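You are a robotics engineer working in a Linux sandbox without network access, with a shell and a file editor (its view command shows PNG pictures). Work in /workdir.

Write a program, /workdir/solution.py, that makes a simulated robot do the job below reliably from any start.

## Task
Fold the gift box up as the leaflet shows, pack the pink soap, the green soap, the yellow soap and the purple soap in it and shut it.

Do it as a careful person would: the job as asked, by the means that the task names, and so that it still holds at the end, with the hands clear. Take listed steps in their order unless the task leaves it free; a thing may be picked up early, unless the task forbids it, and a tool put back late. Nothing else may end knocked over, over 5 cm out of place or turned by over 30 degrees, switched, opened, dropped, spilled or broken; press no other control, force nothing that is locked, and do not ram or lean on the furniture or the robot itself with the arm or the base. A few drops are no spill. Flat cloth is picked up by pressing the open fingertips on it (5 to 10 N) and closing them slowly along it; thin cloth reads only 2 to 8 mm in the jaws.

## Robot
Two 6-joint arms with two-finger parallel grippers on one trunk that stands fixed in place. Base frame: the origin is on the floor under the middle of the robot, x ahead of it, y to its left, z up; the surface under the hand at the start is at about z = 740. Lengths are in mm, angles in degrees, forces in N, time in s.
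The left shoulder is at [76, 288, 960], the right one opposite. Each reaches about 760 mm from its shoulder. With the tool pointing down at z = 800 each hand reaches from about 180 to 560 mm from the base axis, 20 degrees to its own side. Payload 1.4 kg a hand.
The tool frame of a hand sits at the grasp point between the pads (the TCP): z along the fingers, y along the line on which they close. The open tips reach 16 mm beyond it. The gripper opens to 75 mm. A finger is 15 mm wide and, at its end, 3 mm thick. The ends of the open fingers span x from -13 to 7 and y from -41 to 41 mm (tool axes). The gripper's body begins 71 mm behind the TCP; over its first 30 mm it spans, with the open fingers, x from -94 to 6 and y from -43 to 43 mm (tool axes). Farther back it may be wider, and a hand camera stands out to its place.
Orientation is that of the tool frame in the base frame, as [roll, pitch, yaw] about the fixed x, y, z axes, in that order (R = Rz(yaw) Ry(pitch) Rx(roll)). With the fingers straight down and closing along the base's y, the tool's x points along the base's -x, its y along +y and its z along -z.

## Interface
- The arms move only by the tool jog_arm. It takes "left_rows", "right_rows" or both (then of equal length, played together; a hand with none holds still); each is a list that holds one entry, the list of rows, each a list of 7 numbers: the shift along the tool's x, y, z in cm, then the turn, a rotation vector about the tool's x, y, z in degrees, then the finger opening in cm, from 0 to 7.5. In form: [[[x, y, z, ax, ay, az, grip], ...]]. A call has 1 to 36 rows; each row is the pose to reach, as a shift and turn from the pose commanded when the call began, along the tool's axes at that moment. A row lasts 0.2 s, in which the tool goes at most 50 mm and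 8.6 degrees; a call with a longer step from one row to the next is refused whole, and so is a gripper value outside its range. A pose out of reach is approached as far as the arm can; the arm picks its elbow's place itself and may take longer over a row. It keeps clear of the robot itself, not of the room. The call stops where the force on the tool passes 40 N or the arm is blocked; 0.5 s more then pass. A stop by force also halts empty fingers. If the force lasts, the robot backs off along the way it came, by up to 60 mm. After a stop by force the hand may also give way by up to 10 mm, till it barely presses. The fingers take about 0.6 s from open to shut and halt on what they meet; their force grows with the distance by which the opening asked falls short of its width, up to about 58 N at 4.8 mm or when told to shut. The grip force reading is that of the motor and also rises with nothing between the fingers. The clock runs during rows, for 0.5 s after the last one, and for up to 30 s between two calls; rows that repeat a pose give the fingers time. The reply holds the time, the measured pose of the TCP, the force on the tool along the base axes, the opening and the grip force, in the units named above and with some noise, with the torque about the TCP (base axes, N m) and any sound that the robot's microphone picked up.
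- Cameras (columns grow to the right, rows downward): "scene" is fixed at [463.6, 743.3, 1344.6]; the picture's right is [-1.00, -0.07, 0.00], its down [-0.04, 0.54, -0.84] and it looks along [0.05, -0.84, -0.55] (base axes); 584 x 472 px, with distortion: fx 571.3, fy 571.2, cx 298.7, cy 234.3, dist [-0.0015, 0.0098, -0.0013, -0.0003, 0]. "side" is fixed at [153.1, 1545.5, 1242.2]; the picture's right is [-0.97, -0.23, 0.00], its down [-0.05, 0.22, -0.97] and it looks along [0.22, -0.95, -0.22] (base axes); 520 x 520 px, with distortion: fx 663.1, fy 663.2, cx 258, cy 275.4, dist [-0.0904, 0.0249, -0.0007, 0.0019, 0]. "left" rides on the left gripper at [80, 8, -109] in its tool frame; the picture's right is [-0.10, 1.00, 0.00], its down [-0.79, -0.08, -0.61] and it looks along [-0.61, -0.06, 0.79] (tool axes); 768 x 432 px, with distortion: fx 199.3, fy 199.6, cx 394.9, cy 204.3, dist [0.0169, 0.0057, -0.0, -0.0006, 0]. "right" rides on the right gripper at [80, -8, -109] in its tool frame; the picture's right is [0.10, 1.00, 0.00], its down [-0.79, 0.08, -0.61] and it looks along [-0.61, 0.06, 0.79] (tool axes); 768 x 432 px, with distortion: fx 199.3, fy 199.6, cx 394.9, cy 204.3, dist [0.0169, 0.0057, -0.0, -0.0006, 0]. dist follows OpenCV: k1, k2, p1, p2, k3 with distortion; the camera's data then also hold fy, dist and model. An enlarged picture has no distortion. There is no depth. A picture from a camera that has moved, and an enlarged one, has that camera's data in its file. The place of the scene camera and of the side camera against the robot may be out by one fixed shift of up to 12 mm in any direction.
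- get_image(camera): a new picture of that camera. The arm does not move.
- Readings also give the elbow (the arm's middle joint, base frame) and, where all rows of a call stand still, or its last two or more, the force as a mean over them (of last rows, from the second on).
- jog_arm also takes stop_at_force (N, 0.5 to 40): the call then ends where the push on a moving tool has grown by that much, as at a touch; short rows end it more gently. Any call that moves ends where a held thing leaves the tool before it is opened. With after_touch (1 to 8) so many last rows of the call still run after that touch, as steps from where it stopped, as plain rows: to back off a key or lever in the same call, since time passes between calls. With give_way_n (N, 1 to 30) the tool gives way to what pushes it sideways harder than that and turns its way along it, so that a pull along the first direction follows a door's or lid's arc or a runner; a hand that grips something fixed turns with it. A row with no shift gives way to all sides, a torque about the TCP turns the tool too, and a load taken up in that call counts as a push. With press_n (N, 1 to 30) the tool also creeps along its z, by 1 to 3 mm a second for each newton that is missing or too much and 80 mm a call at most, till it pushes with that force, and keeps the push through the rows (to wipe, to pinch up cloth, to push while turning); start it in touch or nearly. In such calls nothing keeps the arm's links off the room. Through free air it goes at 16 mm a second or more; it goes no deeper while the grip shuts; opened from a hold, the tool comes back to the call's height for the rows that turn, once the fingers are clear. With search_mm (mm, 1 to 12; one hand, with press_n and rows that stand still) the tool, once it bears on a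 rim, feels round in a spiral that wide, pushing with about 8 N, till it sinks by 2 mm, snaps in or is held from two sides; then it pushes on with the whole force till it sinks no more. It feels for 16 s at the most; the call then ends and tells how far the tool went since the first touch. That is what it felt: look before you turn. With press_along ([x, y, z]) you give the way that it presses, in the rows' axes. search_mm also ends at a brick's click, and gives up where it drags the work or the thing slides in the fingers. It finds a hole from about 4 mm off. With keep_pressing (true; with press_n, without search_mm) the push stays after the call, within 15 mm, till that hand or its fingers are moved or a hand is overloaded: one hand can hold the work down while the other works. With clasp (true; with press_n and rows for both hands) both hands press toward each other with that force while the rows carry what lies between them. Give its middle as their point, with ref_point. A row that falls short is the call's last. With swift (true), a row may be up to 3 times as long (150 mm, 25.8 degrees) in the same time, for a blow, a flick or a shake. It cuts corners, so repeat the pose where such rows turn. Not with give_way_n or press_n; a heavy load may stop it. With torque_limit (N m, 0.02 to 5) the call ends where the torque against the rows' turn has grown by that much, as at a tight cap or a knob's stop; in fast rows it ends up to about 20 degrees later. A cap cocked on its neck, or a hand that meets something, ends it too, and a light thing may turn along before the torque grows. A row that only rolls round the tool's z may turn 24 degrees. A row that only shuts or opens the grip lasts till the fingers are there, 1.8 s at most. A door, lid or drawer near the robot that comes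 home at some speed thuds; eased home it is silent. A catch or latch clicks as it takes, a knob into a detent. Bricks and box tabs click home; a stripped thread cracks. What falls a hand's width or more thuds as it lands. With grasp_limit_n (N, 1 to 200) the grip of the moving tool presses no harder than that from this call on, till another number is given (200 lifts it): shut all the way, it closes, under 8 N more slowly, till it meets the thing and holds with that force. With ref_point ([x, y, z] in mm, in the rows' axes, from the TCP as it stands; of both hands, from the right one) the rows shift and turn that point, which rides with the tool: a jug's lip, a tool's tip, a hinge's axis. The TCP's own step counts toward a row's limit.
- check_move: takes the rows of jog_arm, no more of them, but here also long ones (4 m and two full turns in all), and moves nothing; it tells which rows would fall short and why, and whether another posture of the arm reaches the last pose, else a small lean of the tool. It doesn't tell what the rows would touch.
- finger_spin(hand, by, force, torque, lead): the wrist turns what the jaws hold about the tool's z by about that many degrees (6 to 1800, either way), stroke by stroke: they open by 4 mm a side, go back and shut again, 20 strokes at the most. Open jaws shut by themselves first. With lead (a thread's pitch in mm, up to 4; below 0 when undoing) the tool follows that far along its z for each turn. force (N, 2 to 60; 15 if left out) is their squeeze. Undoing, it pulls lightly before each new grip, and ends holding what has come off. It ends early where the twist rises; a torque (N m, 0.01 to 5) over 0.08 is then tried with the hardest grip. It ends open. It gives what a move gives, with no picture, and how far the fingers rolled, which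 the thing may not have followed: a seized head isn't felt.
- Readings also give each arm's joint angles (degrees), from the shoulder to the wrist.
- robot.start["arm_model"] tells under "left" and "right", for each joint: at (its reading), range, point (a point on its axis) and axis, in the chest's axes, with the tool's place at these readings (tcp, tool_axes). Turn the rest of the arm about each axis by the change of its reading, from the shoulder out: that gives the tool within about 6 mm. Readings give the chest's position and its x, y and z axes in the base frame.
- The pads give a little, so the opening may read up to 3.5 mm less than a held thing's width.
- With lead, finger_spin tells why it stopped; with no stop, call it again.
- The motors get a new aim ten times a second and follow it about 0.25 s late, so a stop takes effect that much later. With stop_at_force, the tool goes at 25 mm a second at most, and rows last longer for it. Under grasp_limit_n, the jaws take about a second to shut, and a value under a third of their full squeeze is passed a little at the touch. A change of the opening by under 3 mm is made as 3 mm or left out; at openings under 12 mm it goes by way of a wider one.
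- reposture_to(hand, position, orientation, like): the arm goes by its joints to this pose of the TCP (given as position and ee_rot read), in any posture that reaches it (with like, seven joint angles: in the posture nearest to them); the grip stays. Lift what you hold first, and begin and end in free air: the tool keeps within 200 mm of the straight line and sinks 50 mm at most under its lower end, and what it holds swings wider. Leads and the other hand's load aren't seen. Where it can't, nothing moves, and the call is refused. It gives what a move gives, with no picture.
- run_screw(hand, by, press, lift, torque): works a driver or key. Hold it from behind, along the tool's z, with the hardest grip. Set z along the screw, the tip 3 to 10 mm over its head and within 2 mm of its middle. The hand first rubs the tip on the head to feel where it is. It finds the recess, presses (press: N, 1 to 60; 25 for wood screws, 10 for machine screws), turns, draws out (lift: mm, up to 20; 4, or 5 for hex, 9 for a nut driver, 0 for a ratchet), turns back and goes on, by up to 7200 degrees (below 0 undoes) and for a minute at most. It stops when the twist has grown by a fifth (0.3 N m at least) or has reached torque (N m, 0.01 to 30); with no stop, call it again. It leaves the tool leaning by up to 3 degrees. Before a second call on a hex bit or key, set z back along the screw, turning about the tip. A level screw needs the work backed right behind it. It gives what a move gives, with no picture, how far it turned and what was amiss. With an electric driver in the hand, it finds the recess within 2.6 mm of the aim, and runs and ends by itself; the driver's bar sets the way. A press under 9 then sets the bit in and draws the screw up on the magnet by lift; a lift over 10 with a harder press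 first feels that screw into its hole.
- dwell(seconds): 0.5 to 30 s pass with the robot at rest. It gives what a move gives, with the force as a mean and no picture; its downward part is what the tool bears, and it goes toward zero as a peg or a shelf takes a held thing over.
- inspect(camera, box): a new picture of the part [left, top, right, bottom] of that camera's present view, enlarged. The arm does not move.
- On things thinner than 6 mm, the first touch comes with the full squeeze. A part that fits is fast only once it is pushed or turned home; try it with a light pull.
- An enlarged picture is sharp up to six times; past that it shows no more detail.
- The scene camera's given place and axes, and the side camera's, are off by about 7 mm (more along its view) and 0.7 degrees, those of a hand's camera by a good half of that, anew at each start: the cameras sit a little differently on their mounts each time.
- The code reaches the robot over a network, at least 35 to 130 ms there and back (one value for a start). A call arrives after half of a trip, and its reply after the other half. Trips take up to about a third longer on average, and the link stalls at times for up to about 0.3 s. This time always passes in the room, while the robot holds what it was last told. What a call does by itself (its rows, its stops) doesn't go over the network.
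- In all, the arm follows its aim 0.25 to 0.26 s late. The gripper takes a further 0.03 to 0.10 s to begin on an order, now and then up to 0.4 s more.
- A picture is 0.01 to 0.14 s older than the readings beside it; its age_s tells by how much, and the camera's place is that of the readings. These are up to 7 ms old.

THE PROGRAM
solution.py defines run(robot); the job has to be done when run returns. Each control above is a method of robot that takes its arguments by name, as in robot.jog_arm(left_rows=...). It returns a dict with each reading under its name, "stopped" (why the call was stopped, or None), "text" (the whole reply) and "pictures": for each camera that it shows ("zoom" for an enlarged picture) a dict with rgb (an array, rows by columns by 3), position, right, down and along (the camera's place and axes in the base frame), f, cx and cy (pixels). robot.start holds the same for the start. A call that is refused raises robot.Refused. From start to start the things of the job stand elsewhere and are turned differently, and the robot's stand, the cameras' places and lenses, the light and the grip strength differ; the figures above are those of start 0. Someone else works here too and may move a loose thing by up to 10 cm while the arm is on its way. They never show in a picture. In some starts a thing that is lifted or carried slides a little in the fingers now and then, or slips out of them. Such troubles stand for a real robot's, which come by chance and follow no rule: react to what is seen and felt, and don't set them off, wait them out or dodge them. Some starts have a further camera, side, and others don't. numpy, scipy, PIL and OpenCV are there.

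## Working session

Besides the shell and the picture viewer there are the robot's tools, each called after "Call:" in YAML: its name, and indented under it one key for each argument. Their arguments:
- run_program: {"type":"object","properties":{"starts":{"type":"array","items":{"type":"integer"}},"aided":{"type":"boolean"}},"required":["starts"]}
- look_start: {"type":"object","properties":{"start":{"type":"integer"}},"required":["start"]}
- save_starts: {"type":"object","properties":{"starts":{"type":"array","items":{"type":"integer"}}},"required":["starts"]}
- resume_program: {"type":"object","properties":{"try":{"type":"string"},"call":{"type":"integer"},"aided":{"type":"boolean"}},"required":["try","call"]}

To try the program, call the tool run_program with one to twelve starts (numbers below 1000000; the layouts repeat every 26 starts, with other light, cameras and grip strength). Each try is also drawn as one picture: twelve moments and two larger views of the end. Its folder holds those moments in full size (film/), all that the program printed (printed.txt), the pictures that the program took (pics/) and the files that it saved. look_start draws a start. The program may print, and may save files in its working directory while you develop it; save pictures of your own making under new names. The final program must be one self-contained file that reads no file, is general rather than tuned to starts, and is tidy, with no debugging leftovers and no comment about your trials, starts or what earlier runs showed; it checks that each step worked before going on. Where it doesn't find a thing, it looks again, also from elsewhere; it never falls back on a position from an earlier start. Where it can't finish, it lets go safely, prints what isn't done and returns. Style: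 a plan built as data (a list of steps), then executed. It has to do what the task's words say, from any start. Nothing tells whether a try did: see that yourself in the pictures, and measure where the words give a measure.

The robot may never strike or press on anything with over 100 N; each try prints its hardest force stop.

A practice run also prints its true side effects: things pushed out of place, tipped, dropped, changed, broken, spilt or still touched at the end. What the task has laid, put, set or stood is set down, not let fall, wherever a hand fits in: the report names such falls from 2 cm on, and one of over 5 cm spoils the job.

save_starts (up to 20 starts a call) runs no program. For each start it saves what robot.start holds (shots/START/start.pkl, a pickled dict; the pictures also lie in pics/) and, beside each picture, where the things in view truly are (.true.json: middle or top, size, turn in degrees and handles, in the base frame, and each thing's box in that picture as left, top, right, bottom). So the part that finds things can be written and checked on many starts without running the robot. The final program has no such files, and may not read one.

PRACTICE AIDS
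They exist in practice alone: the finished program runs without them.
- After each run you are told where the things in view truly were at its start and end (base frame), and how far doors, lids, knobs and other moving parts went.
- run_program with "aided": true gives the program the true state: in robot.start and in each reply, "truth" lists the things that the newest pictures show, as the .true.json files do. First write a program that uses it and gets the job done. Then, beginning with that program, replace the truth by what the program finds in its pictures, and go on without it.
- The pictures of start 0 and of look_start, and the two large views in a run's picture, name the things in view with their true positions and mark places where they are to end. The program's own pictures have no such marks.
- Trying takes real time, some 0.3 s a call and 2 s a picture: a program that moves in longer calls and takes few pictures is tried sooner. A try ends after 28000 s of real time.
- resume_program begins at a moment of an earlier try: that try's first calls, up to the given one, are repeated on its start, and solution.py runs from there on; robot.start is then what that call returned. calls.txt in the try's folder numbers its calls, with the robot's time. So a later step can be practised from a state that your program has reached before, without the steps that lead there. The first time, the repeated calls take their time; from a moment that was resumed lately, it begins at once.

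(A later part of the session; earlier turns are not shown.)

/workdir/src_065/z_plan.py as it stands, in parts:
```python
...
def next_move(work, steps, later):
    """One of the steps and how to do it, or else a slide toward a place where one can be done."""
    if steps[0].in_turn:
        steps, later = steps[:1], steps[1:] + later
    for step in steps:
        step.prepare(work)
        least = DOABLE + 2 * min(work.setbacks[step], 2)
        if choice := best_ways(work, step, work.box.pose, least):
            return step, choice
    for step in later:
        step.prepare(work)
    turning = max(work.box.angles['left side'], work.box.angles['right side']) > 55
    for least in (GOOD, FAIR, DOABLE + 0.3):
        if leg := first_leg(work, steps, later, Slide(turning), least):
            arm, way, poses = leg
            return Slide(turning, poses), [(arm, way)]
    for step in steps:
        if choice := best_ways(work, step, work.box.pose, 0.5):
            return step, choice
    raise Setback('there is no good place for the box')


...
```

Call:
run_program:
  starts: [26,35,42,48,27,37,39,24,31,43]
  aided: true

```text
start 26: the program ran to its end; ended at 1120 s after 677 calls; force stops 0; side effects: none; picture: runs/065_start26/film.png
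truly, at the start (base frame, mm): gift box middle [457.0, 23.0, 741.0], turned 77.0 degrees; soap middle [645.0, -198.0, 754.0], turned -99.0 degrees; gift box inside top [456.0, 24.0, 743.0], turned 77.0 degrees; soap middle [578.0, -188.0, 754.0], turned -59.0 degrees; soap middle [510.0, -178.0, 754.0], turned -19.0 degrees; soap middle [443.0, -168.0, 754.0], turned 21.0 degrees; gift box lid middle [296.0, 62.0, 741.0], turned to -0.0 degrees (shut 90.0, open 0.0); gift box lid flap middle [222.0, 79.0, 741.0], turned to -0.0 degrees (shut 90.0, open 0.0); gift box left lid wing middle [270.0, -34.0, 741.0], turned to 0.0 degrees (shut 90.0, open 0.0); gift box back wall middle [374.0, 43.0, 741.0], turned to -0.0 degrees (shut 90.0, open 0.0); gift box left back ear middle [349.0, -64.0, 741.0], turned to 0.0 degrees (shut 90.0, open 0.0); gift box right lid wing middle [316.0, 159.0, 741.0], turned to 0.0 degrees (shut 90.0, open 0.0); gift box right back ear middle [400.0, 150.0, 741.0], turned to 0.0 degrees (shut 90.0, open 0.0); gift box left side middle [432.0, -84.0, 741.0], turned to 0.0 degrees (shut 90.0, open 0.0); gift box right side middle [483.0, 131.0, 741.0], turned to -0.0 degrees (shut 90.0, open 0.0); gift box front wall middle [541.0, 3.0, 741.0], turned to -0.0 degrees (shut 90.0, open 0.0)
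truly, at the end (base frame, mm): gift box middle [378.0, -9.0, 742.0], turned -33.0 degrees; soap middle [644.0, -198.0, 754.0], turned -98.0 degrees; gift box inside top [379.0, -7.0, 743.0], turned -33.0 degrees; soap middle [577.0, -189.0, 754.0], turned -58.0 degrees; soap middle [510.0, -179.0, 754.0], turned -18.0 degrees; soap middle [443.0, -170.0, 754.0], turned 22.0 degrees; washcloth middle [476.0, 517.0, 761.0], its own corners [[522.0, 461.0, 743.0], [434.0, 521.0, 743.0], [405.0, 631.0, 749.0], [601.0, 521.0, 745.0]], 40% lying open; wing nut middle [561.0, -450.0, 758.0], turned 180.0 degrees; wing nut middle [561.0, -400.0, 758.0], turned 180.0 degrees; wing nut middle [561.0, -500.0, 758.0], turned 180.0 degrees; wing nut middle [561.0, -550.0, 758.0], turned 180.0 degrees; gift box inner wall middle [321.0, -98.0, 780.0], turned to 74.4 degrees (shut 90.0, open 0.0); soap tray middle [543.0, -184.0, 745.0], turned 82.0 degrees; parts holder middle [679.0, -475.0, 750.0], turned -90.0 degrees; gift box right front ear middle [399.0, -97.0, 773.0], turned to 81.3 degrees (shut 90.0, open 0.0); gift box wall top middle [318.0, -102.0, 756.0], turned to 20.3 degrees (shut 90.0, open 0.0)
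truly, parts that move: gift box lid turns from 90 (shut) to 0 (open) degrees: -0 at the start, -0.1 to 1.2 on the way, 0 at the end; gift box lid flap turns from 90 (shut) to 0 (open) degrees: -0 at the start, -0 to 0.8 on the way, 0.8 at the end; gift box left lid wing turns from 90 (shut) to 0 (open) degrees: 0 at the start, 0 to 0.7 on the way, 0.7 at the end; gift box back wall turns from 90 (shut) to 0 (open) degrees: -0 at the start, -1.5 to 5.9 on the way, 0.2 at the end; gift box left back ear turns from 90 (shut) to 0 (open) degrees: 0 at the start, -11.4 to 144.5 on the way, 78.3 at the end; gift box right lid wing turns from 90 (shut) to 0 (open) degrees: 0 at the start, 0 to 0.1 on the way, 0.1 at the end; gift box right back ear turns from 90 (shut) to 0 (open) degrees: 0 at the start, -7.9 to 144 on the way, 80.4 at the end; gift box left side turns from 90 (shut) to 0 (open) degrees: 0 at the start, 0 to 140 on the way, 79.2 at the end
Stopped: it did not work to roll the front wall over the ears. Not done: roll the front wall over the ears, click the tabs into their slots, fold the left wing up, fold the right wing up, fold the flap up, raise the back wall, pack the pink soap, pack the green soap, pack the yellow soap, pack the purple soap, shut the lid

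start 35: the program ran to its end; ended at 1212 s after 724 calls; force stops 0; side effects: none; picture: runs/065_start35/film.png
truly, at the start (base frame, mm): gift box middle [417.0, 64.0, 741.0], turned 5.0 degrees; soap middle [589.0, -236.0, 754.0], turned -100.0 degrees; gift box inside top [417.0, 66.0, 743.0], turned 5.0 degrees; soap middle [522.0, -224.0, 754.0], turned -60.0 degrees; soap middle [456.0, -212.0, 754.0], turned -20.0 degrees; soap middle [389.0, -200.0, 754.0], turned 20.0 degrees; gift box left side middle [307.0, 54.0, 741.0], turned to -0.0 degrees (shut 90.0, open 0.0); gift box left front ear middle [315.0, -33.0, 741.0], turned to -0.0 degrees (shut 90.0, open 0.0); gift box left back ear middle [300.0, 139.0, 741.0], turned to 0.0 degrees (shut 90.0, open 0.0); soap tray middle [489.0, -218.0, 745.0], turned 80.0 degrees; gift box front wall middle [425.0, -21.0, 741.0], turned to -0.0 degrees (shut 90.0, open 0.0); gift box back wall middle [410.0, 150.0, 741.0], turned to -0.0 degrees (shut 90.0, open 0.0); gift box inner wall middle [430.0, -75.0, 741.0], turned to -0.0 degrees (shut 90.0, open 0.0); gift box left lid wing middle [303.0, 224.0, 741.0], turned to 0.0 degrees (shut 90.0, open 0.0); gift box wall top middle [427.0, -48.0, 741.0], turned to -0.0 degrees (shut 90.0, open 0.0); gift box lid middle [402.0, 230.0, 741.0], turned to -0.0 degrees (shut 90.0, open 0.0)
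truly, at the end (base frame, mm): gift box middle [390.0, 137.0, 742.0], turned -138.0 degrees; soap middle [589.0, -236.0, 754.0], turned -100.0 degrees; gift box inside top [391.0, 136.0, 743.0], turned -138.0 degrees; soap middle [522.0, -224.0, 754.0], turned -60.0 degrees; soap middle [456.0, -212.0, 754.0], turned -20.0 degrees; soap middle [389.0, -200.0, 754.0], turned 20.0 degrees; washcloth middle [426.0, 517.0, 761.0], its own corners [[472.0, 461.0, 743.0], [384.0, 521.0, 743.0], [355.0, 631.0, 749.0], [551.0, 521.0, 745.0]], 40% lying open; wing nut middle [511.0, -450.0, 758.0], turned 180.0 degrees; wing nut middle [511.0, -400.0, 758.0], turned 180.0 degrees; wing nut middle [511.0, -500.0, 758.0], turned 180.0 degrees; wing nut middle [511.0, -550.0, 758.0], turned 180.0 degrees; soap tray middle [489.0, -218.0, 745.0], turned 80.0 degrees; parts holder middle [629.0, -475.0, 750.0], turned -90.0 degrees; short wall middle [659.0, -450.0, 773.0], turned 180.0 degrees; short wall middle [659.0, -400.0, 773.0], turned 180.0 degrees; long wall middle [659.0, -500.0, 773.0], turned 180.0 degrees
truly, parts that move: gift box left side turns from 90 (shut) to 0 (open) degrees: -0 at the start, -0 to 138.5 on the way, 70.8 at the end; gift box left front ear turns from 90 (shut) to 0 (open) degrees: -0 at the start, -8.4 to 143.7 on the way, 82.1 at the end; gift box left back ear turns from 90 (shut) to 0 (open) degrees: 0 at the start, -8.3 to 143.2 on the way, 69.5 at the end; gift box front wall turns from 90 (shut) to 0 (open) degrees: -0 at the start, -0.4 to 90.7 on the way, 51.5 at the end; gift box back wall turns from 90 (shut) to 0 (open) degrees: -0 at the start, -0.4 to 2.5 on the way, -0 at the end; gift box inner wall turns from 90 (shut) to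 0 (open) degrees: -0 at the start, -0 to 131.8 on the way, 41.8 at the end; gift box left lid wing turns from 90 (shut) to 0 (open) degrees: 0 at the start, 0 to 1.4 on the way, 1.4 at the end; gift box wall top turns from 90 (shut) to 0 (open) degrees: -0 at the start, -7.1 to 77.4 on the way, 11.1 at the end
Stopped: it did not work to roll the front wall over the ears. Not done: roll the front wall over the ears, click the tabs into their slots, fold the left wing up, fold the right wing up, fold the flap up, raise the back wall, pack the pink soap, pack the green soap, pack the yellow soap, pack the purple soap, shut the lid

start 42: the program ran to its end; ended at 1612 s after 1221 calls; force stops 6, the hardest at 50 N; side effects: rounds tray was pushed out of place; picture: runs/065_start42/film.png
truly, at the start (base frame, mm): gift box middle [532.0, 185.0, 741.0], turned -67.0 degrees; soap middle [509.0, -57.0, 754.0], turned -42.0 degrees; gift box inside top [534.0, 186.0, 743.0], turned -67.0 degrees; soap middle [464.0, -108.0, 754.0], turned -2.0 degrees; soap middle [418.0, -158.0, 754.0], turned 38.0 degrees; soap middle [373.0, -209.0, 754.0], turned 78.0 degrees; gift box inner wall middle [403.0, 130.0, 741.0], turned to -0.0 degrees (shut 90.0, open 0.0); gift box wall top middle [428.0, 141.0, 741.0], turned to -0.0 degrees (shut 90.0, open 0.0); soap tray middle [441.0, -133.0, 745.0], turned 138.0 degrees; gift box front wall middle [453.0, 151.0, 741.0], turned to -0.0 degrees (shut 90.0, open 0.0); gift box left front ear middle [409.0, 253.0, 741.0], turned to -0.0 degrees (shut 90.0, open 0.0); gift box right front ear middle [495.0, 49.0, 741.0], turned to -0.0 degrees (shut 90.0, open 0.0); gift box left side middle [489.0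, 287.0, 741.0], turned to -0.0 degrees (shut 90.0, open 0.0); gift box right side middle [575.0, 83.0, 741.0], turned to -0.0 degrees (shut 90.0, open 0.0); gift box back wall middle [611.0, 218.0, 741.0], turned to -0.0 degrees (shut 90.0, open 0.0); gift box left back ear middle [568.0, 320.0, 741.0], turned to 0.0 degrees (shut 90.0, open 0.0)
truly, at the end (base frame, mm): gift box middle [439.0, 68.0, 741.0], turned 20.0 degrees; soap middle [380.0, 73.0, 753.0], turned 81.0 degrees; gift box inside top [439.0, 70.0, 743.0], turned 20.0 degrees; soap middle [411.0, 119.0, 754.0], turned 157.0 degrees; soap middle [451.0, 91.0, 753.0], turned 146.0 degrees; soap middle [468.0, 125.0, 753.0], turned -108.0 degrees; washcloth middle [526.0, 617.0, 761.0], its own corners [[572.0, 561.0, 743.0], [484.0, 621.0, 743.0], [455.0, 731.0, 749.0], [651.0, 621.0, 745.0]], 40% lying open; gift box lid flap middle [383.0, 224.0, 859.0], turned to 55.9 degrees (shut 90.0, open 0.0); wing nut middle [611.0, -450.0, 758.0], turned 180.0 degrees; wing nut middle [611.0, -400.0, 758.0], turned 180.0 degrees; wing nut middle [611.0, -350.0, 758.0], turned 180.0 degrees; wing nut middle [611.0, -300.0, 758.0], turned 180.0 degrees; soap tray middle [467.0, -185.0, 745.0], turned 115.0 degrees; gift box lid middle [392.0, 201.0, 794.0], turned to 48.9 degrees (shut 90.0, open 0.0); gift box right lid wing middle [474.0, 217.0, 806.0], turned to 88.7 degrees (shut 90.0, open 0.0); gift box left lid wing middle [320.0, 162.0, 806.0], turned to 93.1 degrees (shut 90.0, open 0.0)
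truly, parts that move: gift box inner wall turns from 90 (shut) to 0 (open) degrees: -0 at the start, -0 to 115.8 on the way, 86.7 at the end; gift box wall top turns from 90 (shut) to 0 (open) degrees: -0 at the start, -0.3 to 93 on the way, 92.5 at the end; gift box front wall turns from 90 (shut) to 0 (open) degrees: -0 at the start, -0.1 to 90.6 on the way, 89.4 at the end; gift box left front ear turns from 90 (shut) to 0 (open) degrees: -0 at the start, -8.7 to 145.5 on the way, 89.6 at the end; gift box right front ear turns from 90 (shut) to 0 (open) degrees: -0 at the start, -0.2 to 140.2 on the way, 89.6 at the end; gift box left side turns from 90 (shut) to 0 (open) degrees: -0 at the start, -0 to 138.7 on the way, 89.4 at the end; gift box right side turns from 90 (shut) to 0 (open) degrees: -0 at the start, -0 to 134.2 on the way, 89.5 at the end; gift box back wall turns from 90 (shut) to 0 (open) degrees: -0 at the start, -1.2 to 20.7 on the way, 6.7 at the end
Stopped: it did not work to shut the lid. Not done: shut the lid

start 48: the program ran to its end; ended at 1091 s after 665 calls; force stops 0; side effects: none; picture: runs/065_start48/film.png
truly, at the start (base frame, mm): gift box middle [401.0, 130.0, 741.0], turned -90.0 degrees; soap middle [421.0, -88.0, 754.0], turned 79.0 degrees; gift box inside top [403.0, 130.0, 743.0], turned -90.0 degrees; soap middle [488.0, -101.0, 754.0], turned 119.0 degrees; soap middle [554.0, -113.0, 754.0], turned 159.0 degrees; soap middle [621.0, -126.0, 754.0], turned -161.0 degrees; soap tray middle [521.0, -107.0, 745.0], turned -101.0 degrees; gift box inner wall middle [261.0, 130.0, 741.0], turned to -0.0 degrees (shut 90.0, open 0.0); gift box wall top middle [288.0, 130.0, 741.0],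 turned to -0.0 degrees (shut 90.0, open 0.0); gift box front wall middle [316.0, 130.0, 741.0], turned to -0.0 degrees (shut 90.0, open 0.0); gift box right side middle [401.0, 19.0, 741.0], turned to -0.0 degrees (shut 90.0, open 0.0); gift box right front ear middle [314.0, 20.0, 741.0], turned to -0.0 degrees (shut 90.0, open 0.0); wing nut middle [511.0, -350.0, 758.0], turned 180.0 degrees; gift box right back ear middle [486.0, 19.0, 741.0], turned to 0.0 degrees (shut 90.0, open 0.0); gift box left front ear middle [314.0, 241.0, 741.0], turned to -0.0 degrees (shut 90.0, open 0.0); wing nut middle [511.0, -400.0, 758.0], turned 180.0 degrees
truly, at the end (base frame, mm): gift box middle [414.0, 196.0, 742.0], turned -128.0 degrees; soap middle [421.0, -88.0, 754.0], turned 79.0 degrees; gift box inside top [416.0, 195.0, 743.0], turned -128.0 degrees; soap middle [488.0, -101.0, 754.0], turned 119.0 degrees; soap middle [554.0, -113.0, 754.0], turned 159.0 degrees; soap middle [621.0, -126.0, 754.0], turned -161.0 degrees; gift box inner wall middle [350.0, 246.0, 806.0], turned to 43.1 degrees (shut 90.0, open 0.0); gift box wall top middle [341.0, 253.0, 782.0], turned to 24.0 degrees (shut 90.0, open 0.0); gift box left front ear middle [404.0, 283.0, 771.0], turned to 82.3 degrees (shut 90.0, open 0.0); gift box front wall middle [354.0, 243.0, 760.0], turned to 51.4 degrees (shut 90.0, open 0.0); gift box right front ear middle [326.0, 185.0, 771.0], turned to 81.8 degrees (shut 90.0, open 0.0); wing nut middle [511.0, -450.0, 758.0], turned 180.0 degrees; wing nut middle [511.0, -500.0, 758.0], turned 180.0 degrees; wing nut middle [511.0, -400.0, 758.0], turned 180.0 degrees; gift box left side middle [470.0, 267.0, 765.0], turned to 79.0 degrees (shut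 90.0, open 0.0); wing nut middle [511.0, -350.0, 758.0], turned 180.0 degrees
truly, parts that move: gift box inner wall turns from 90 (shut) to 0 (open) degrees: -0 at the start, -0 to 119.8 on the way, 43.1 at the end; gift box wall top turns from 90 (shut) to 0 (open) degrees: -0 at the start, -0.2 to 78.9 on the way, 24 at the end; gift box front wall turns from 90 (shut) to 0 (open) degrees: -0 at the start, -0.3 to 90.6 on the way, 51.4 at the end; gift box right side turns from 90 (shut) to 0 (open) degrees: -0 at the start, -0 to 138 on the way, 78.4 at the end; gift box right front ear turns from 90 (shut) to 0 (open) degrees: -0 at the start, -7.3 to 143.5 on the way, 81.8 at the end; gift box right back ear turns from 90 (shut) to 0 (open) degrees: 0 at the start, -7.3 to 149.2 on the way, 83.8 at the end; gift box left front ear turns from 90 (shut) to 0 (open) degrees: -0 at the start, -7.6 to 144.1 on the way, 82.3 at the end; gift box left side turns from 90 (shut) to 0 (open) degrees: -0 at the start, -0 to 138.2 on the way, 79 at the end
Stopped: it did not work to roll the front wall over the ears. Not done: roll the front wall over the ears, click the tabs into their slots, fold the left wing up, fold the right wing up, fold the flap up, raise the back wall, pack the pink soap, pack the green soap, pack the yellow soap, pack the purple soap, shut the lid

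start 27: the program ran to its end; ended at 2320 s after 1456 calls; force stops 5, the hardest at 47 N; side effects: rounds tray was pushed out of place; picture: runs/065_start27/film.png
truly, at the start (base frame, mm): gift box middle [432.0, 251.0, 741.0], turned 0.0 degrees; soap middle [350.0, -82.0, 754.0], turned 108.0 degrees; gift box inside top [432.0, 253.0, 743.0], turned 0.0 degrees; soap middle [414.0, -60.0, 754.0], turned 148.0 degrees; soap middle [479.0, -39.0, 754.0], turned -172.0 degrees; soap middle [543.0, -18.0, 754.0], turned -132.0 degrees; gift box left front ear middle [321.0, 164.0, 741.0], turned to -0.0 degrees (shut 90.0, open 0.0); gift box left side middle [321.0, 251.0, 741.0], turned to -0.0 degrees (shut 90.0, open 0.0); gift box wall top middle [431.0, 138.0, 741.0], turned to -0.0 degrees (shut 90.0, open 0.0); gift box front wall middle [431.0, 165.0, 741.0], turned to -0.0 degrees (shut 90.0, open 0.0); gift box inner wall middle [431.0, 111.0, 741.0], turned to -0.0 degrees (shut 90.0, open 0.0); wing nut middle [511.0, -400.0, 758.0], turned -180.0 degrees; gift box left back ear middle [322.0, 337.0, 741.0], turned to 0.0 degrees (shut 90.0, open 0.0); wing nut middle [511.0, -350.0, 758.0], turned -180.0 degrees; gift box back wall middle [432.0, 337.0, 741.0], turned to -0.0 degrees (shut 90.0, open 0.0); wing nut middle [511.0, -300.0, 758.0], turned -180.0 degrees
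truly, at the end (base frame, mm): gift box middle [393.0, -8.0, 741.0], turned 13.0 degrees; soap middle [355.0, -36.0, 753.0], turned -111.0 degrees; gift box inside top [393.0, -7.0, 743.0], turned 13.0 degrees; soap middle [370.0, 10.0, 753.0], turned -77.0 degrees; soap middle [408.0, -25.0, 753.0], turned -35.0 degrees; soap middle [441.0, -6.0, 753.0], turned -50.0 degrees; wing nut middle [511.0, -400.0, 758.0], turned -180.0 degrees; wing nut middle [511.0, -350.0, 758.0], turned -180.0 degrees; wing nut middle [511.0, -300.0, 758.0], turned -180.0 degrees; washcloth middle [425.0, 667.0, 761.0], its own corners [[471.0, 611.0, 743.0], [384.0, 671.0, 743.0], [355.0, 782.0, 749.0], [550.0, 672.0, 745.0]], 40% lying open; wing nut middle [511.0, -250.0, 758.0], turned -180.0 degrees; long wall middle [659.0, -400.0, 773.0], turned -180.0 degrees; long wall middle [659.0, -350.0, 773.0], turned -180.0 degrees; parts holder middle [629.0, -325.0, 750.0], turned -90.0 degrees; gift box lid flap middle [374.0, 78.0, 877.0], turned to 55.4 degrees (shut 90.0, open 0.0); short wall middle [659.0, -300.0, 773.0], turned -180.0 degrees
truly, parts that move: gift box left front ear turns from 90 (shut) to 0 (open) degrees: -0 at the start, -1.7 to 136.7 on the way, 89.9 at the end; gift box left side turns from 90 (shut) to 0 (open) degrees: -0 at the start, -0 to 135.2 on the way, 88.7 at the end; gift box wall top turns from 90 (shut) to 0 (open) degrees: -0 at the start, -0.6 to 90.8 on the way, 83.7 at the end; gift box front wall turns from 90 (shut) to 0 (open) degrees: -0 at the start, -0 to 90.6 on the way, 89.4 at the end; gift box inner wall turns from 90 (shut) to 0 (open) degrees: -0 at the start, -2.2 to 112.2 on the way, 95.4 at the end; gift box left back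 ear turns from 90 (shut) to 0 (open) degrees: 0 at the start, -1.7 to 172 on the way, 103.5 at the end; gift box back wall turns from 90 (shut) to 0 (open) degrees: -0 at the start, -0.8 to 40.5 on the way, 34.5 at the end; gift box left lid wing turns from 90 (shut) to 0 (open) degrees: 0 at the start, 0 to 162.1 on the way, 101.5 at the end
Stopped: it did not work to shut the lid. Not done: shut the lid

start 37: the program ran to its end; ended at 1482 s after 953 calls; force stops 0; side effects: none; picture: runs/065_start37/film.png
truly, at the start (base frame, mm): gift box middle [577.0, 180.0, 741.0], turned 41.0 degrees; soap middle [505.0, -68.0, 754.0], turned 5.0 degrees; gift box inside top [575.0, 181.0, 743.0], turned 41.0 degrees; soap middle [511.0, -136.0, 754.0], turned 45.0 degrees; soap middle [517.0, -204.0, 754.0], turned 85.0 degrees; soap middle [523.0, -271.0, 754.0], turned 125.0 degrees; gift box left back ear middle [437.0, 171.0, 741.0], turned to 0.0 degrees (shut 90.0, open 0.0); gift box left lid wing middle [390.0, 241.0, 741.0], turned to 0.0 degrees (shut 90.0, open 0.0); gift box left side middle [493.0, 107.0, 741.0], turned to -0.0 degrees (shut 90.0, open 0.0); gift box left front ear middle [551.0, 41.0, 741.0], turned to -0.0 degrees (shut 90.0, open 0.0); gift box lid middle [467.0, 305.0, 741.0], turned to -0.0 degrees (shut 90.0, open 0.0); gift box back wall middle [520.0, 244.0, 741.0], turned to -0.0 degrees (shut 90.0, open 0.0); gift box lid flap middle [417.0, 362.0, 741.0], turned to 0.0 degrees (shut 90.0, open 0.0); soap tray middle [514.0, -170.0, 745.0], turned -175.0 degrees
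truly, at the end (base frame, mm): gift box middle [434.0, 152.0, 742.0], turned -136.0 degrees; soap middle [501.0, -113.0, 754.0], turned 8.0 degrees; gift box inside top [435.0, 151.0, 743.0], turned -136.0 degrees; soap middle [510.0, -180.0, 754.0], turned 48.0 degrees; soap middle [519.0, -248.0, 754.0], turned 88.0 degrees; soap middle [528.0, -316.0, 754.0], turned 128.0 degrees; gift box inner wall middle [349.0, 240.0, 781.0], turned to 31.6 degrees (shut 90.0, open 0.0); washcloth middle [575.0, 567.0, 761.0], its own corners [[621.0, 511.0, 743.0], [534.0, 571.0, 743.0], [505.0, 682.0, 749.0], [700.0, 572.0, 745.0]], 40% lying open; soap tray middle [513.0, -216.0, 745.0], turned -172.0 degrees; wing nut middle [661.0, -450.0, 758.0], turned -180.0 degrees; gift box wall top middle [357.0, 232.0, 757.0], turned to 19.9 degrees (shut 90.0, open 0.0); wing nut middle [661.0, -500.0, 758.0], turned -180.0 degrees; wing nut middle [661.0, -400.0, 758.0], turned -180.0 degrees; gift box left front ear middle [441.0, 245.0, 775.0], turned to 83.6 degrees (shut 90.0, open 0.0); wing nut middle [661.0, -350.0, 758.0], turned -180.0 degrees; gift box front wall middle [375.0, 213.0, 748.0], turned to 16.1 degrees (shut 90.0, open 0.0)
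truly, parts that move: gift box left back ear turns from 90 (shut) to 0 (open) degrees: 0 at the start, -4 to 144 on the way, 76.6 at the end; gift box left lid wing turns from 90 (shut) to 0 (open) degrees: 0 at the start, 0 to 0.2 on the way, 0.2 at the end; gift box left side turns from 90 (shut) to 0 (open) degrees: -0 at the start, -0 to 136.4 on the way, 65.5 at the end; gift box left front ear turns from 90 (shut) to 0 (open) degrees: -0 at the start, -4 to 146.5 on the way, 83.6 at the end; gift box lid turns from 90 (shut) to 0 (open) degrees: -0 at the start, -0.1 to 0.5 on the way, -0.1 at the end; gift box back wall turns from 90 (shut) to 0 (open) degrees: -0 at the start, -1.1 to 1.5 on the way, 0 at the end; gift box lid flap turns from 90 (shut) to 0 (open) degrees: 0 at the start, 0 to 0 on the way, 0 at the end; gift box right lid wing turns from 90 (shut) to 0 (open) degrees: 0 at the start, 0 to 0.7 on the way, 0.6 at the end
Stopped: it did not work to roll the front wall over the ears. Not done: roll the front wall over the ears, click the tabs into their slots, fold the left wing up, fold the right wing up, fold the flap up, raise the back wall, pack the pink soap, pack the green soap, pack the yellow soap, pack the purple soap, shut the lid

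start 39: the program ran to its end; ended at 1438 s after 985 calls; force stops 0; side effects: none; picture: runs/065_start39/film.png
truly, at the start (base frame, mm): gift box middle [454.0, 32.0, 741.0], turned 5.0 degrees; soap middle [698.0, -162.0, 754.0], turned -67.0 degrees; gift box inside top [454.0, 34.0, 743.0], turned 5.0 degrees; soap middle [636.0, -189.0, 754.0], turned -27.0 degrees; soap middle [573.0, -215.0, 754.0], turned 13.0 degrees; soap middle [510.0, -242.0, 754.0], turned 53.0 degrees; gift box left back ear middle [337.0, 108.0, 741.0], turned to 0.0 degrees (shut 90.0, open 0.0); gift box left side middle [344.0, 23.0, 741.0], turned to -0.0 degrees (shut 90.0, open 0.0); gift box left lid wing middle [340.0, 192.0, 741.0], turned to 0.0 degrees (shut 90.0, open 0.0); gift box back wall middle [447.0, 118.0, 741.0], turned to -0.0 degrees (shut 90.0, open 0.0); gift box lid middle [440.0, 198.0, 741.0], turned to -0.0 degrees (shut 90.0, open 0.0); gift box left front ear middle [352.0, -64.0, 741.0], turned to -0.0 degrees (shut 90.0, open 0.0); gift box inner wall middle [467.0, -107.0, 741.0], turned to -0.0 degrees (shut 90.0, open 0.0); gift box wall top middle [464.0, -80.0, 741.0], turned to -0.0 degrees (shut 90.0, open 0.0); wing nut middle [561.0, -350.0, 758.0], turned 180.0 degrees; gift box lid flap middle [433.0, 274.0, 741.0], turned to 0.0 degrees (shut 90.0, open 0.0)
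truly, at the end (base frame, mm): gift box middle [443.0, 197.0, 742.0], turned 164.0 degrees; soap middle [698.0, -162.0, 754.0], turned -67.0 degrees; gift box inside top [442.0, 196.0, 743.0], turned 164.0 degrees; soap middle [636.0, -189.0, 754.0], turned -27.0 degrees; soap middle [573.0, -215.0, 754.0], turned 13.0 degrees; soap middle [510.0, -242.0, 754.0], turned 53.0 degrees; gift box right front ear middle [403.0, 269.0, 766.0], turned to 89.6 degrees (shut 90.0, open 0.0); gift box wall top middle [459.0, 254.0, 790.0], turned to 86.4 degrees (shut 90.0, open 0.0); gift box front wall middle [460.0, 257.0, 766.0], turned to 89.4 degrees (shut 90.0, open 0.0); washcloth middle [476.0, 567.0, 761.0], its own corners [[522.0, 511.0, 743.0], [434.0, 571.0, 743.0], [405.0, 681.0, 749.0], [601.0, 571.0, 745.0]], 40% lying open; gift box right side middle [359.0, 221.0, 766.0], turned to 89.4 degrees (shut 90.0, open 0.0); gift box inner wall middle [458.0, 250.0, 766.0], turned to 92.7 degrees (shut 90.0, open 0.0); wing nut middle [561.0, -450.0, 758.0], turned 180.0 degrees; wing nut middle [561.0, -400.0, 758.0], turned 180.0 degrees; wing nut middle [561.0, -500.0, 758.0], turned 180.0 degrees; wing nut middle [561.0, -350.0, 758.0], turned 180.0 degrees
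truly, parts that move: gift box left back ear turns from 90 (shut) to 0 (open) degrees: 0 at the start, -1.3 to 143.5 on the way, 81.9 at the end; gift box left side turns from 90 (shut) to 0 (open) degrees: -0 at the start, -0 to 134.9 on the way, 89.4 at the end; gift box left lid wing turns from 90 (shut) to 0 (open) degrees: 0 at the start, 0 to 157.5 on the way, 89.6 at the end; gift box back wall turns from 90 (shut) to 0 (open) degrees: -0 at the start, -0.8 to 14.1 on the way, 0.1 at the end; gift box lid turns from 90 (shut) to 0 (open) degrees: -0 at the start, -0 to 93.9 on the way, 51.1 at the end; gift box left front ear turns from 90 (shut) to 0 (open) degrees: -0 at the start, -1.3 to 146 on the way, 89.6 at the end; gift box inner wall turns from 90 (shut) to 0 (open) degrees: -0 at the start, -0 to 111.7 on the way, 92.7 at the end; gift box wall top turns from 90 (shut) to 0 (open) degrees: -0 at the start, -0.3 to 96.6 on the way, 86.4 at the end
Stopped: it did not work to raise the back wall. Not done: raise the back wall, pack the pink soap, pack the green soap, pack the yellow soap, pack the purple soap, shut the lid

start 24: the program ran to its end; ended at 201 s after 113 calls; force stops 0; side effects: none; picture: runs/065_start24/film.png
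truly, at the start (base frame, mm): gift box middle [502.0, 113.0, 741.0], turned -23.0 degrees; soap middle [613.0, -170.0, 754.0], turned -97.0 degrees; gift box inside top [502.0, 114.0, 743.0], turned -23.0 degrees; soap middle [546.0, -161.0, 754.0], turned -57.0 degrees; soap middle [478.0, -153.0, 754.0], turned -17.0 degrees; soap middle [411.0, -144.0, 754.0], turned 23.0 degrees; gift box left front ear middle [366.0, 76.0, 741.0], turned to -0.0 degrees (shut 90.0, open 0.0); gift box left side middle [400.0, 156.0, 741.0], turned to -0.0 degrees (shut 90.0, open 0.0); soap tray middle [512.0, -157.0, 745.0], turned 83.0 degrees; gift box front wall middle [468.0, 34.0, 741.0], turned to -0.0 degrees (shut 90.0, open 0.0); gift box left back ear middle [433.0, 235.0, 741.0], turned to 0.0 degrees (shut 90.0, open 0.0); gift box wall top middle [457.0, 9.0, 741.0], turned to -0.0 degrees (shut 90.0, open 0.0); gift box inner wall middle [447.0, -16.0, 741.0], turned to -0.0 degrees (shut 90.0, open 0.0); gift box back wall middle [535.0, 192.0, 741.0], turned to -0.0 degrees (shut 90.0, open 0.0); wing nut middle [561.0, -350.0, 758.0], turned 180.0 degrees; gift box left lid wing middle [476.0, 307.0, 741.0], turned to 0.0 degrees (shut 90.0, open 0.0)
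truly, at the end (base frame, mm): gift box middle [502.0, 113.0, 741.0], turned -23.0 degrees; soap middle [613.0, -170.0, 754.0], turned -97.0 degrees; gift box inside top [502.0, 114.0, 743.0], turned -23.0 degrees; soap middle [546.0, -161.0, 754.0], turned -57.0 degrees; soap middle [478.0, -153.0, 754.0], turned -17.0 degrees; soap middle [411.0, -144.0, 754.0], turned 23.0 degrees; gift box left back ear middle [433.0, 235.0, 741.0], turned to 0.0 degrees (shut 90.0, open 0.0); gift box left lid wing middle [476.0, 307.0, 741.0], turned to 0.0 degrees (shut 90.0, open 0.0); gift box left side middle [400.0, 156.0, 741.0], turned to -0.0 degrees (shut 90.0, open 0.0); wing nut middle [561.0, -500.0, 758.0], turned 180.0 degrees; wing nut middle [561.0, -450.0, 758.0], turned 180.0 degrees; washcloth middle [476.0, 567.0, 761.0], its own corners [[522.0, 511.0, 743.0], [434.0, 571.0, 743.0], [405.0, 681.0, 749.0], [601.0, 571.0, 745.0]], 40% lying open; wing nut middle [561.0, -400.0, 758.0], turned 180.0 degrees; gift box left front ear middle [366.0, 76.0, 741.0], turned to -0.0 degrees (shut 90.0, open 0.0); gift box lid middle [567.0, 266.0, 741.0], turned to -0.0 degrees (shut 90.0, open 0.0); gift box back wall middle [535.0, 192.0, 741.0], turned to -0.0 degrees (shut 90.0, open 0.0)
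truly, parts that move: gift box left front ear turns from 90 (shut) to 0 (open) degrees: -0 at the start, -0 to -0 on the way, -0 at the end; gift box left side turns from 90 (shut) to 0 (open) degrees: -0 at the start, -0 to -0 on the way, -0 at the end; gift box front wall turns from 90 (shut) to 0 (open) degrees: -0 at the start, -0 to -0 on the way, -0 at the end; gift box left back ear turns from 90 (shut) to 0 (open) degrees: 0 at the start, 0 to 0 on the way, 0 at the end; gift box wall top turns from 90 (shut) to 0 (open) degrees: -0 at the start, -0 to -0 on the way, -0 at the end; gift box inner wall turns from 90 (shut) to 0 (open) degrees: -0 at the start, -0 to -0 on the way, -0 at the end; gift box back wall turns from 90 (shut) to 0 (open) degrees: -0 at the start, -0 to -0 on the way, -0 at the end; gift box left lid wing turns from 90 (shut) to 0 (open) degrees: 0 at the start, 0 to 0 on the way, 0 at the end
Stopped: the blank cannot be made out. Not done: fold the left side up, fold the right side up, fold the left front ear in, fold the right front ear in, fold the left back ear in, fold the right back ear in, raise the front wall, roll the front wall over the ears, click the tabs into their slots, fold the left wing up, fold the right wing up, fold the flap up, raise the back wall, pack the pink soap, pack the green soap, pack the yellow soap, pack the purple soap, shut the lid

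start 31: the program ran to its end; ended at 1058 s after 650 calls; force stops 0; side effects: none; picture: runs/065_start31/film.png
truly, at the start (base frame, mm): gift box middle [440.0, 179.0, 741.0], turned -9.0 degrees; soap middle [283.0, -105.0, 754.0], turned 69.0 degrees; gift box inside top [441.0, 180.0, 743.0], turned -9.0 degrees; soap middle [347.0, -129.0, 754.0], turned 109.0 degrees; soap middle [410.0, -153.0, 754.0], turned 149.0 degrees; soap middle [474.0, -177.0, 754.0], turned -171.0 degrees; gift box left front ear middle [317.0, 111.0, 741.0], turned to -0.0 degrees (shut 90.0, open 0.0); soap tray middle [378.0, -141.0, 745.0], turned -111.0 degrees; gift box left side middle [331.0, 197.0, 741.0], turned to -0.0 degrees (shut 90.0, open 0.0); gift box wall top middle [422.0, 67.0, 741.0], turned to -0.0 degrees (shut 90.0, open 0.0); gift box front wall middle [426.0, 94.0, 741.0], turned to -0.0 degrees (shut 90.0, open 0.0); gift box inner wall middle [417.0, 41.0, 741.0], turned to -0.0 degrees (shut 90.0, open 0.0); gift box left back ear middle [345.0, 281.0, 741.0], turned to 0.0 degrees (shut 90.0, open 0.0); gift box back wall middle [454.0, 263.0, 741.0], turned to -0.0 degrees (shut 90.0, open 0.0); wing nut middle [511.0, -350.0, 758.0], turned 180.0 degrees; gift box right front ear middle [535.0, 74.0, 741.0], turned to -0.0 degrees (shut 90.0, open 0.0)
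truly, at the end (base frame, mm): gift box middle [402.0, 142.0, 742.0], turned -129.0 degrees; soap middle [283.0, -105.0, 754.0], turned 69.0 degrees; gift box inside top [403.0, 141.0, 743.0], turned -129.0 degrees; soap middle [347.0, -129.0, 754.0], turned 109.0 degrees; soap middle [410.0, -153.0, 754.0], turned 149.0 degrees; soap middle [474.0, -177.0, 754.0], turned -171.0 degrees; gift box inner wall middle [334.0, 196.0, 808.0], turned to 37.9 degrees (shut 90.0, open 0.0); gift box wall top middle [329.0, 200.0, 782.0], turned to 19.7 degrees (shut 90.0, open 0.0); gift box left front ear middle [393.0, 232.0, 771.0], turned to 79.6 degrees (shut 90.0, open 0.0); wing nut middle [511.0, -450.0, 758.0], turned 180.0 degrees; gift box front wall middle [342.0, 190.0, 760.0], turned to 50.9 degrees (shut 90.0, open 0.0); wing nut middle [511.0, -400.0, 758.0], turned 180.0 degrees; wing nut middle [511.0, -500.0, 758.0], turned 180.0 degrees; wing nut middle [511.0, -350.0, 758.0], turned 180.0 degrees; gift box right front ear middle [313.0, 132.0, 771.0], turned to 81.0 degrees (shut 90.0, open 0.0); gift box left side middle [460.0, 214.0, 765.0], turned to 76.8 degrees (shut 90.0, open 0.0)
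truly, parts that move: gift box left front ear turns from 90 (shut) to 0 (open) degrees: -0 at the start, -0.7 to 139.1 on the way, 79.6 at the end; gift box left side turns from 90 (shut) to 0 (open) degrees: -0 at the start, -0 to 134.5 on the way, 76.8 at the end; gift box wall top turns from 90 (shut) to 0 (open) degrees: -0 at the start, -1.5 to 67.4 on the way, 19.7 at the end; gift box front wall turns from 90 (shut) to 0 (open) degrees: -0 at the start, -0.2 to 90.6 on the way, 50.9 at the end; gift box inner wall turns from 90 (shut) to 0 (open) degrees: -0 at the start, -0 to 107.5 on the way, 37.9 at the end; gift box left back ear turns from 90 (shut) to 0 (open) degrees: 0 at the start, -0.7 to 145.6 on the way, 81.8 at the end; gift box back wall turns from 90 (shut) to 0 (open) degrees: -0 at the start, -0.7 to 5.5 on the way, -0.1 at the end; gift box right front ear turns from 90 (shut) to 0 (open) degrees: -0 at the start, -6.9 to 142.2 on the way, 81 at the end
Stopped: it did not work to roll the front wall over the ears. Not done: roll the front wall over the ears, click the tabs into their slots, fold the left wing up, fold the right wing up, fold the flap up, raise the back wall, pack the pink soap, pack the green soap, pack the yellow soap, pack the purple soap, shut the lid

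start 43: the program ran to its end; ended at 1294 s after 851 calls; force stops 0; side effects: none; picture: runs/065_start43/film.png
truly, at the start (base frame, mm): gift box middle [481.0, 248.0, 741.0], turned 95.0 degrees; soap middle [329.0, -58.0, 754.0], turned 92.0 degrees; gift box inside top [480.0, 248.0, 743.0], turned 95.0 degrees; soap middle [397.0, -55.0, 754.0], turned 132.0 degrees; soap middle [465.0, -53.0, 754.0], turned 172.0 degrees; soap middle [533.0, -50.0, 754.0], turned -148.0 degrees; gift box back wall middle [396.0, 241.0, 741.0], turned to -0.0 degrees (shut 90.0, open 0.0); gift box lid middle [316.0, 235.0, 741.0], turned to -0.0 degrees (shut 90.0, open 0.0); gift box right lid wing middle [305.0, 334.0, 741.0], turned to 0.0 degrees (shut 90.0, open 0.0); gift box right back ear middle [388.0, 351.0, 741.0], turned to 0.0 degrees (shut 90.0, open 0.0); gift box left lid wing middle [321.0, 135.0, 741.0], turned to 0.0 degrees (shut 90.0, open 0.0); gift box left back ear middle [405.0, 131.0, 741.0], turned to 0.0 degrees (shut 90.0, open 0.0); gift box lid flap middle [240.0, 229.0, 741.0], turned to -0.0 degrees (shut 90.0, open 0.0); gift box right side middle [472.0, 358.0, 741.0], turned to -0.0 degrees (shut 90.0, open 0.0); gift box left side middle [490.0, 138.0, 741.0], turned to -0.0 degrees (shut 90.0, open 0.0); soap tray middle [431.0, -54.0, 745.0], turned -88.0 degrees
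truly, at the end (base frame, mm): gift box middle [356.0, 96.0, 742.0], turned -1.0 degrees; soap middle [329.0, -58.0, 754.0], turned 92.0 degrees; gift box inside top [357.0, 97.0, 743.0], turned -1.0 degrees; soap middle [397.0, -55.0, 754.0], turned 132.0 degrees; soap middle [465.0, -53.0, 754.0], turned 172.0 degrees; soap middle [533.0, -50.0, 754.0], turned -148.0 degrees; gift box lid flap middle [358.0, 266.0, 853.0], turned to 56.0 degrees (shut 90.0, open 0.0); wing nut middle [561.0, -400.0, 758.0], turned 180.0 degrees; washcloth middle [476.0, 667.0, 761.0], its own corners [[522.0, 611.0, 743.0], [434.0, 671.0, 743.0], [405.0, 781.0, 749.0], [601.0, 671.0, 745.0]], 40% lying open; wing nut middle [561.0, -350.0, 758.0], turned 180.0 degrees; wing nut middle [561.0, -300.0, 758.0], turned 180.0 degrees; gift box left lid wing middle [276.0, 227.0, 803.0], turned to 89.9 degrees (shut 90.0, open 0.0); gift box lid middle [358.0, 239.0, 790.0], turned to 49.7 degrees (shut 90.0, open 0.0); wing nut middle [561.0, -250.0, 758.0], turned 180.0 degrees; gift box right lid wing middle [439.0, 226.0, 803.0], turned to 92.0 degrees (shut 90.0, open 0.0); long wall middle [709.0, -400.0, 773.0], turned 180.0 degrees
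truly, parts that move: gift box back wall turns from 90 (shut) to 0 (open) degrees: -0 at the start, -0.5 to 16.3 on the way, 3.5 at the end; gift box lid turns from 90 (shut) to 0 (open) degrees: -0 at the start, -0 to 92.3 on the way, 49.7 at the end; gift box right lid wing turns from 90 (shut) to 0 (open) degrees: 0 at the start, 0 to 161.4 on the way, 92 at the end; gift box right back ear turns from 90 (shut) to 0 (open) degrees: 0 at the start, -6.1 to 143.1 on the way, 81.6 at the end; gift box left lid wing turns from 90 (shut) to 0 (open) degrees: 0 at the start, 0 to 158.3 on the way, 89.9 at the end; gift box left back ear turns from 90 (shut) to 0 (open) degrees: 0 at the start, -7.7 to 142.6 on the way, 81.1 at the end; gift box lid flap turns from 90 (shut) to 0 (open) degrees: -0 at the start, -0 to 101.8 on the way, 56 at the end; gift box right side turns from 90 (shut) to 0 (open) degrees: -0 at the start, -0 to 137.5 on the way, 90.2 at the end
Stopped: it did not work to raise the back wall. Not done: raise the back wall, pack the pink soap, pack the green soap, pack the yellow soap, pack the purple soap, shut the lid
```

```bash
cd /workdir; cat lg; for s in 26 35 48 37 31 42 27 39 43; do echo "--- $s"; grep -E "^ *[0-9]+ (==|SETBACK|STUCK)" runs/065_start$s/log.txt | sed -E 's/ real.*//; s/\[[^]]*\]//g; s/ == / /; s/fold the //; s/ +/ /g' | awk '{$1="";print}' | cut -c1-38 | uniq -c | awk '{c=$1;$1="";printf "%s%s;", $0, (c>1?" x" c:"")}' | sed 's/ slide to/ >/g; s/  */ /g; s/roll the front wall over the ears/ROLL/g; s/raise the //g; s/click the tabs into their slots/LOCK/g'; echo; done
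```

```text
#!/bin/bash
# lg RUN START FROM [N]
sed -n "/$3/,\$p" /workdir/runs/$1_start$2/log.txt | grep -v "stops so far\|settled" | sed 's/np.float64//g; s/array(\[\], dtype=float64)//; s/array//; s/look \[\([0-9]*\), [0-9, ]*\]/look \1/; s/  */ /g' | cut -c1-${W:-190} | head -${4:-30}
--- 26
 >; right side up x4; >; left side up x4; left front ear in; right back ear in; >; right front ear in; left back ear in; front wall; >; ROLL; SETBACK the arm stopped (stopped in r; ROLL; SETBACK the roll is not between the f; >; ROLL; SETBACK the roll is not between the f; ROLL; SETBACK the roll is not between the f; >; ROLL; SETBACK the arm stopped (stopped in r; >; ROLL; SETBACK the roll is not between the f; STUCK it did not work to roll the fro;
--- 35
 >; left side up x4; >; right side up x4; right front ear in; >; left front ear in; left back ear in; right back ear in; front wall; >; ROLL x2; SETBACK the roll is not between the f; >; ROLL; SETBACK the roll is not between the f; ROLL x2; SETBACK the roll is not between the f; ROLL; SETBACK the roll is not between the f; ROLL; SETBACK the roll is not between the f; ROLL; SETBACK the roll is not between the f; STUCK it did not work to roll the fro;
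--- 48
 left side up x4; >; right side up x4; left front ear in; right front ear in; left back ear in; >; right back ear in; front wall; >; ROLL x2; SETBACK the roll is not between the f; ROLL; SETBACK the roll is not between the f; >; ROLL; SETBACK the roll is not between the f; ROLL; SETBACK the roll is not between the f; ROLL; SETBACK the arm stopped (out of reach; ROLL; SETBACK the roll is not between the f; STUCK it did not work to roll the fro;
--- 37
 > x2; left side up x4; >; right side up x4; >; left front ear in; left back ear in; >; right front ear in; right back ear in; >; front wall; > x2; ROLL; SETBACK the arm stopped (stopped in r; > x2; ROLL x3; SETBACK the roll is not between the f; >; ROLL; SETBACK the roll is not between the f; ROLL; SETBACK the roll is not between the f; > x7; ROLL; SETBACK the roll is not between the f; ROLL; SETBACK the roll is not between the f; STUCK it did not work to roll the fro;
--- 31
 left side up x4; >; right side up x4; right front ear in; left back ear in; >; left front ear in; right back ear in; front wall; > x2; ROLL; SETBACK the arm stopped (stopped in r; ROLL; SETBACK the roll is not between the f; > x2; ROLL; SETBACK the roll is not between the f; ROLL; SETBACK the roll is not between the f; ROLL; SETBACK the roll is not between the f; ROLL; SETBACK the roll is not between the f; STUCK it did not work to roll the fro;
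--- 42
 >; left side up x4; >; right side up x3; left side up; right side up; right back ear in; >; right front ear in; left back ear in; >; left front ear in; front wall; >; ROLL; LOCK; >; left wing up x3; right wing up x3; flap up x2; >; back wall; pack the pink soap; pack the green soap; SETBACK the arm stopped (stopped in r; pack the green soap; pack the yellow soap; pack the purple soap; shut the lid; SETBACK the arm stopped (stopped in r; shut the lid; SETBACK the arm stopped (stopped in r; >; shut the lid; SETBACK the arm stopped (stopped in r; shut the lid; SETBACK the arm stopped (stopped in r; shut the lid x2; SETBACK the box is not where it was; >; shut the lid; SETBACK the arm stopped (stopped in r; STUCK it did not work to shut the lid;
--- 27
 left side up x4; >; right side up x4; right front ear in; left back ear in; >; right back ear in; >; left front ear in; front wall; SETBACK there is no good place for th x2; > x3; ROLL; SETBACK the roll is not between the f; > x5; ROLL; SETBACK the roll is not between the f; > x2; ROLL; LOCK; >; left wing up x3; right wing up x3; >; flap up x2; back wall; SETBACK there is no good place for th; back wall; SETBACK there is no good place for th x2; back wall; pack the pink soap; pack the green soap; pack the yellow soap; pack the purple soap; shut the lid; SETBACK the arm stopped (stopped in r; shut the lid; >; shut the lid; SETBACK the arm stopped (stopped in r; shut the lid x3; SETBACK the arm stopped (stopped in r; shut the lid; SETBACK the arm stopped (stopped in r; shut the lid x2; STUCK it did not work to shut the lid;
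--- 39
 >; left side up x4; >; right side up x4; left front ear in; right front ear in; left back ear in; >; right back ear in; front wall; >; ROLL; LOCK; >; left wing up x4; right wing up x4; flap up x3; >; back wall x2; SETBACK the box is not where it was; back wall; SETBACK there is no good place for th; back wall; SETBACK there is no good place for th; back wall x2; STUCK it did not work to ba;
--- 43
 right side up x4; >; left side up x4; >; right front ear in; left back ear in; right back ear in; >; left front ear in; >; front wall; >; ROLL; LOCK; >; left wing up x3; right wing up x4; >; flap up x2; back wall; SETBACK there is no good place for th; back wall; SETBACK there is no good place for th; back wall; SETBACK there is no good place for th x2; back wall; SETBACK there is no good place for th x2; STUCK it did not work to ba;
```

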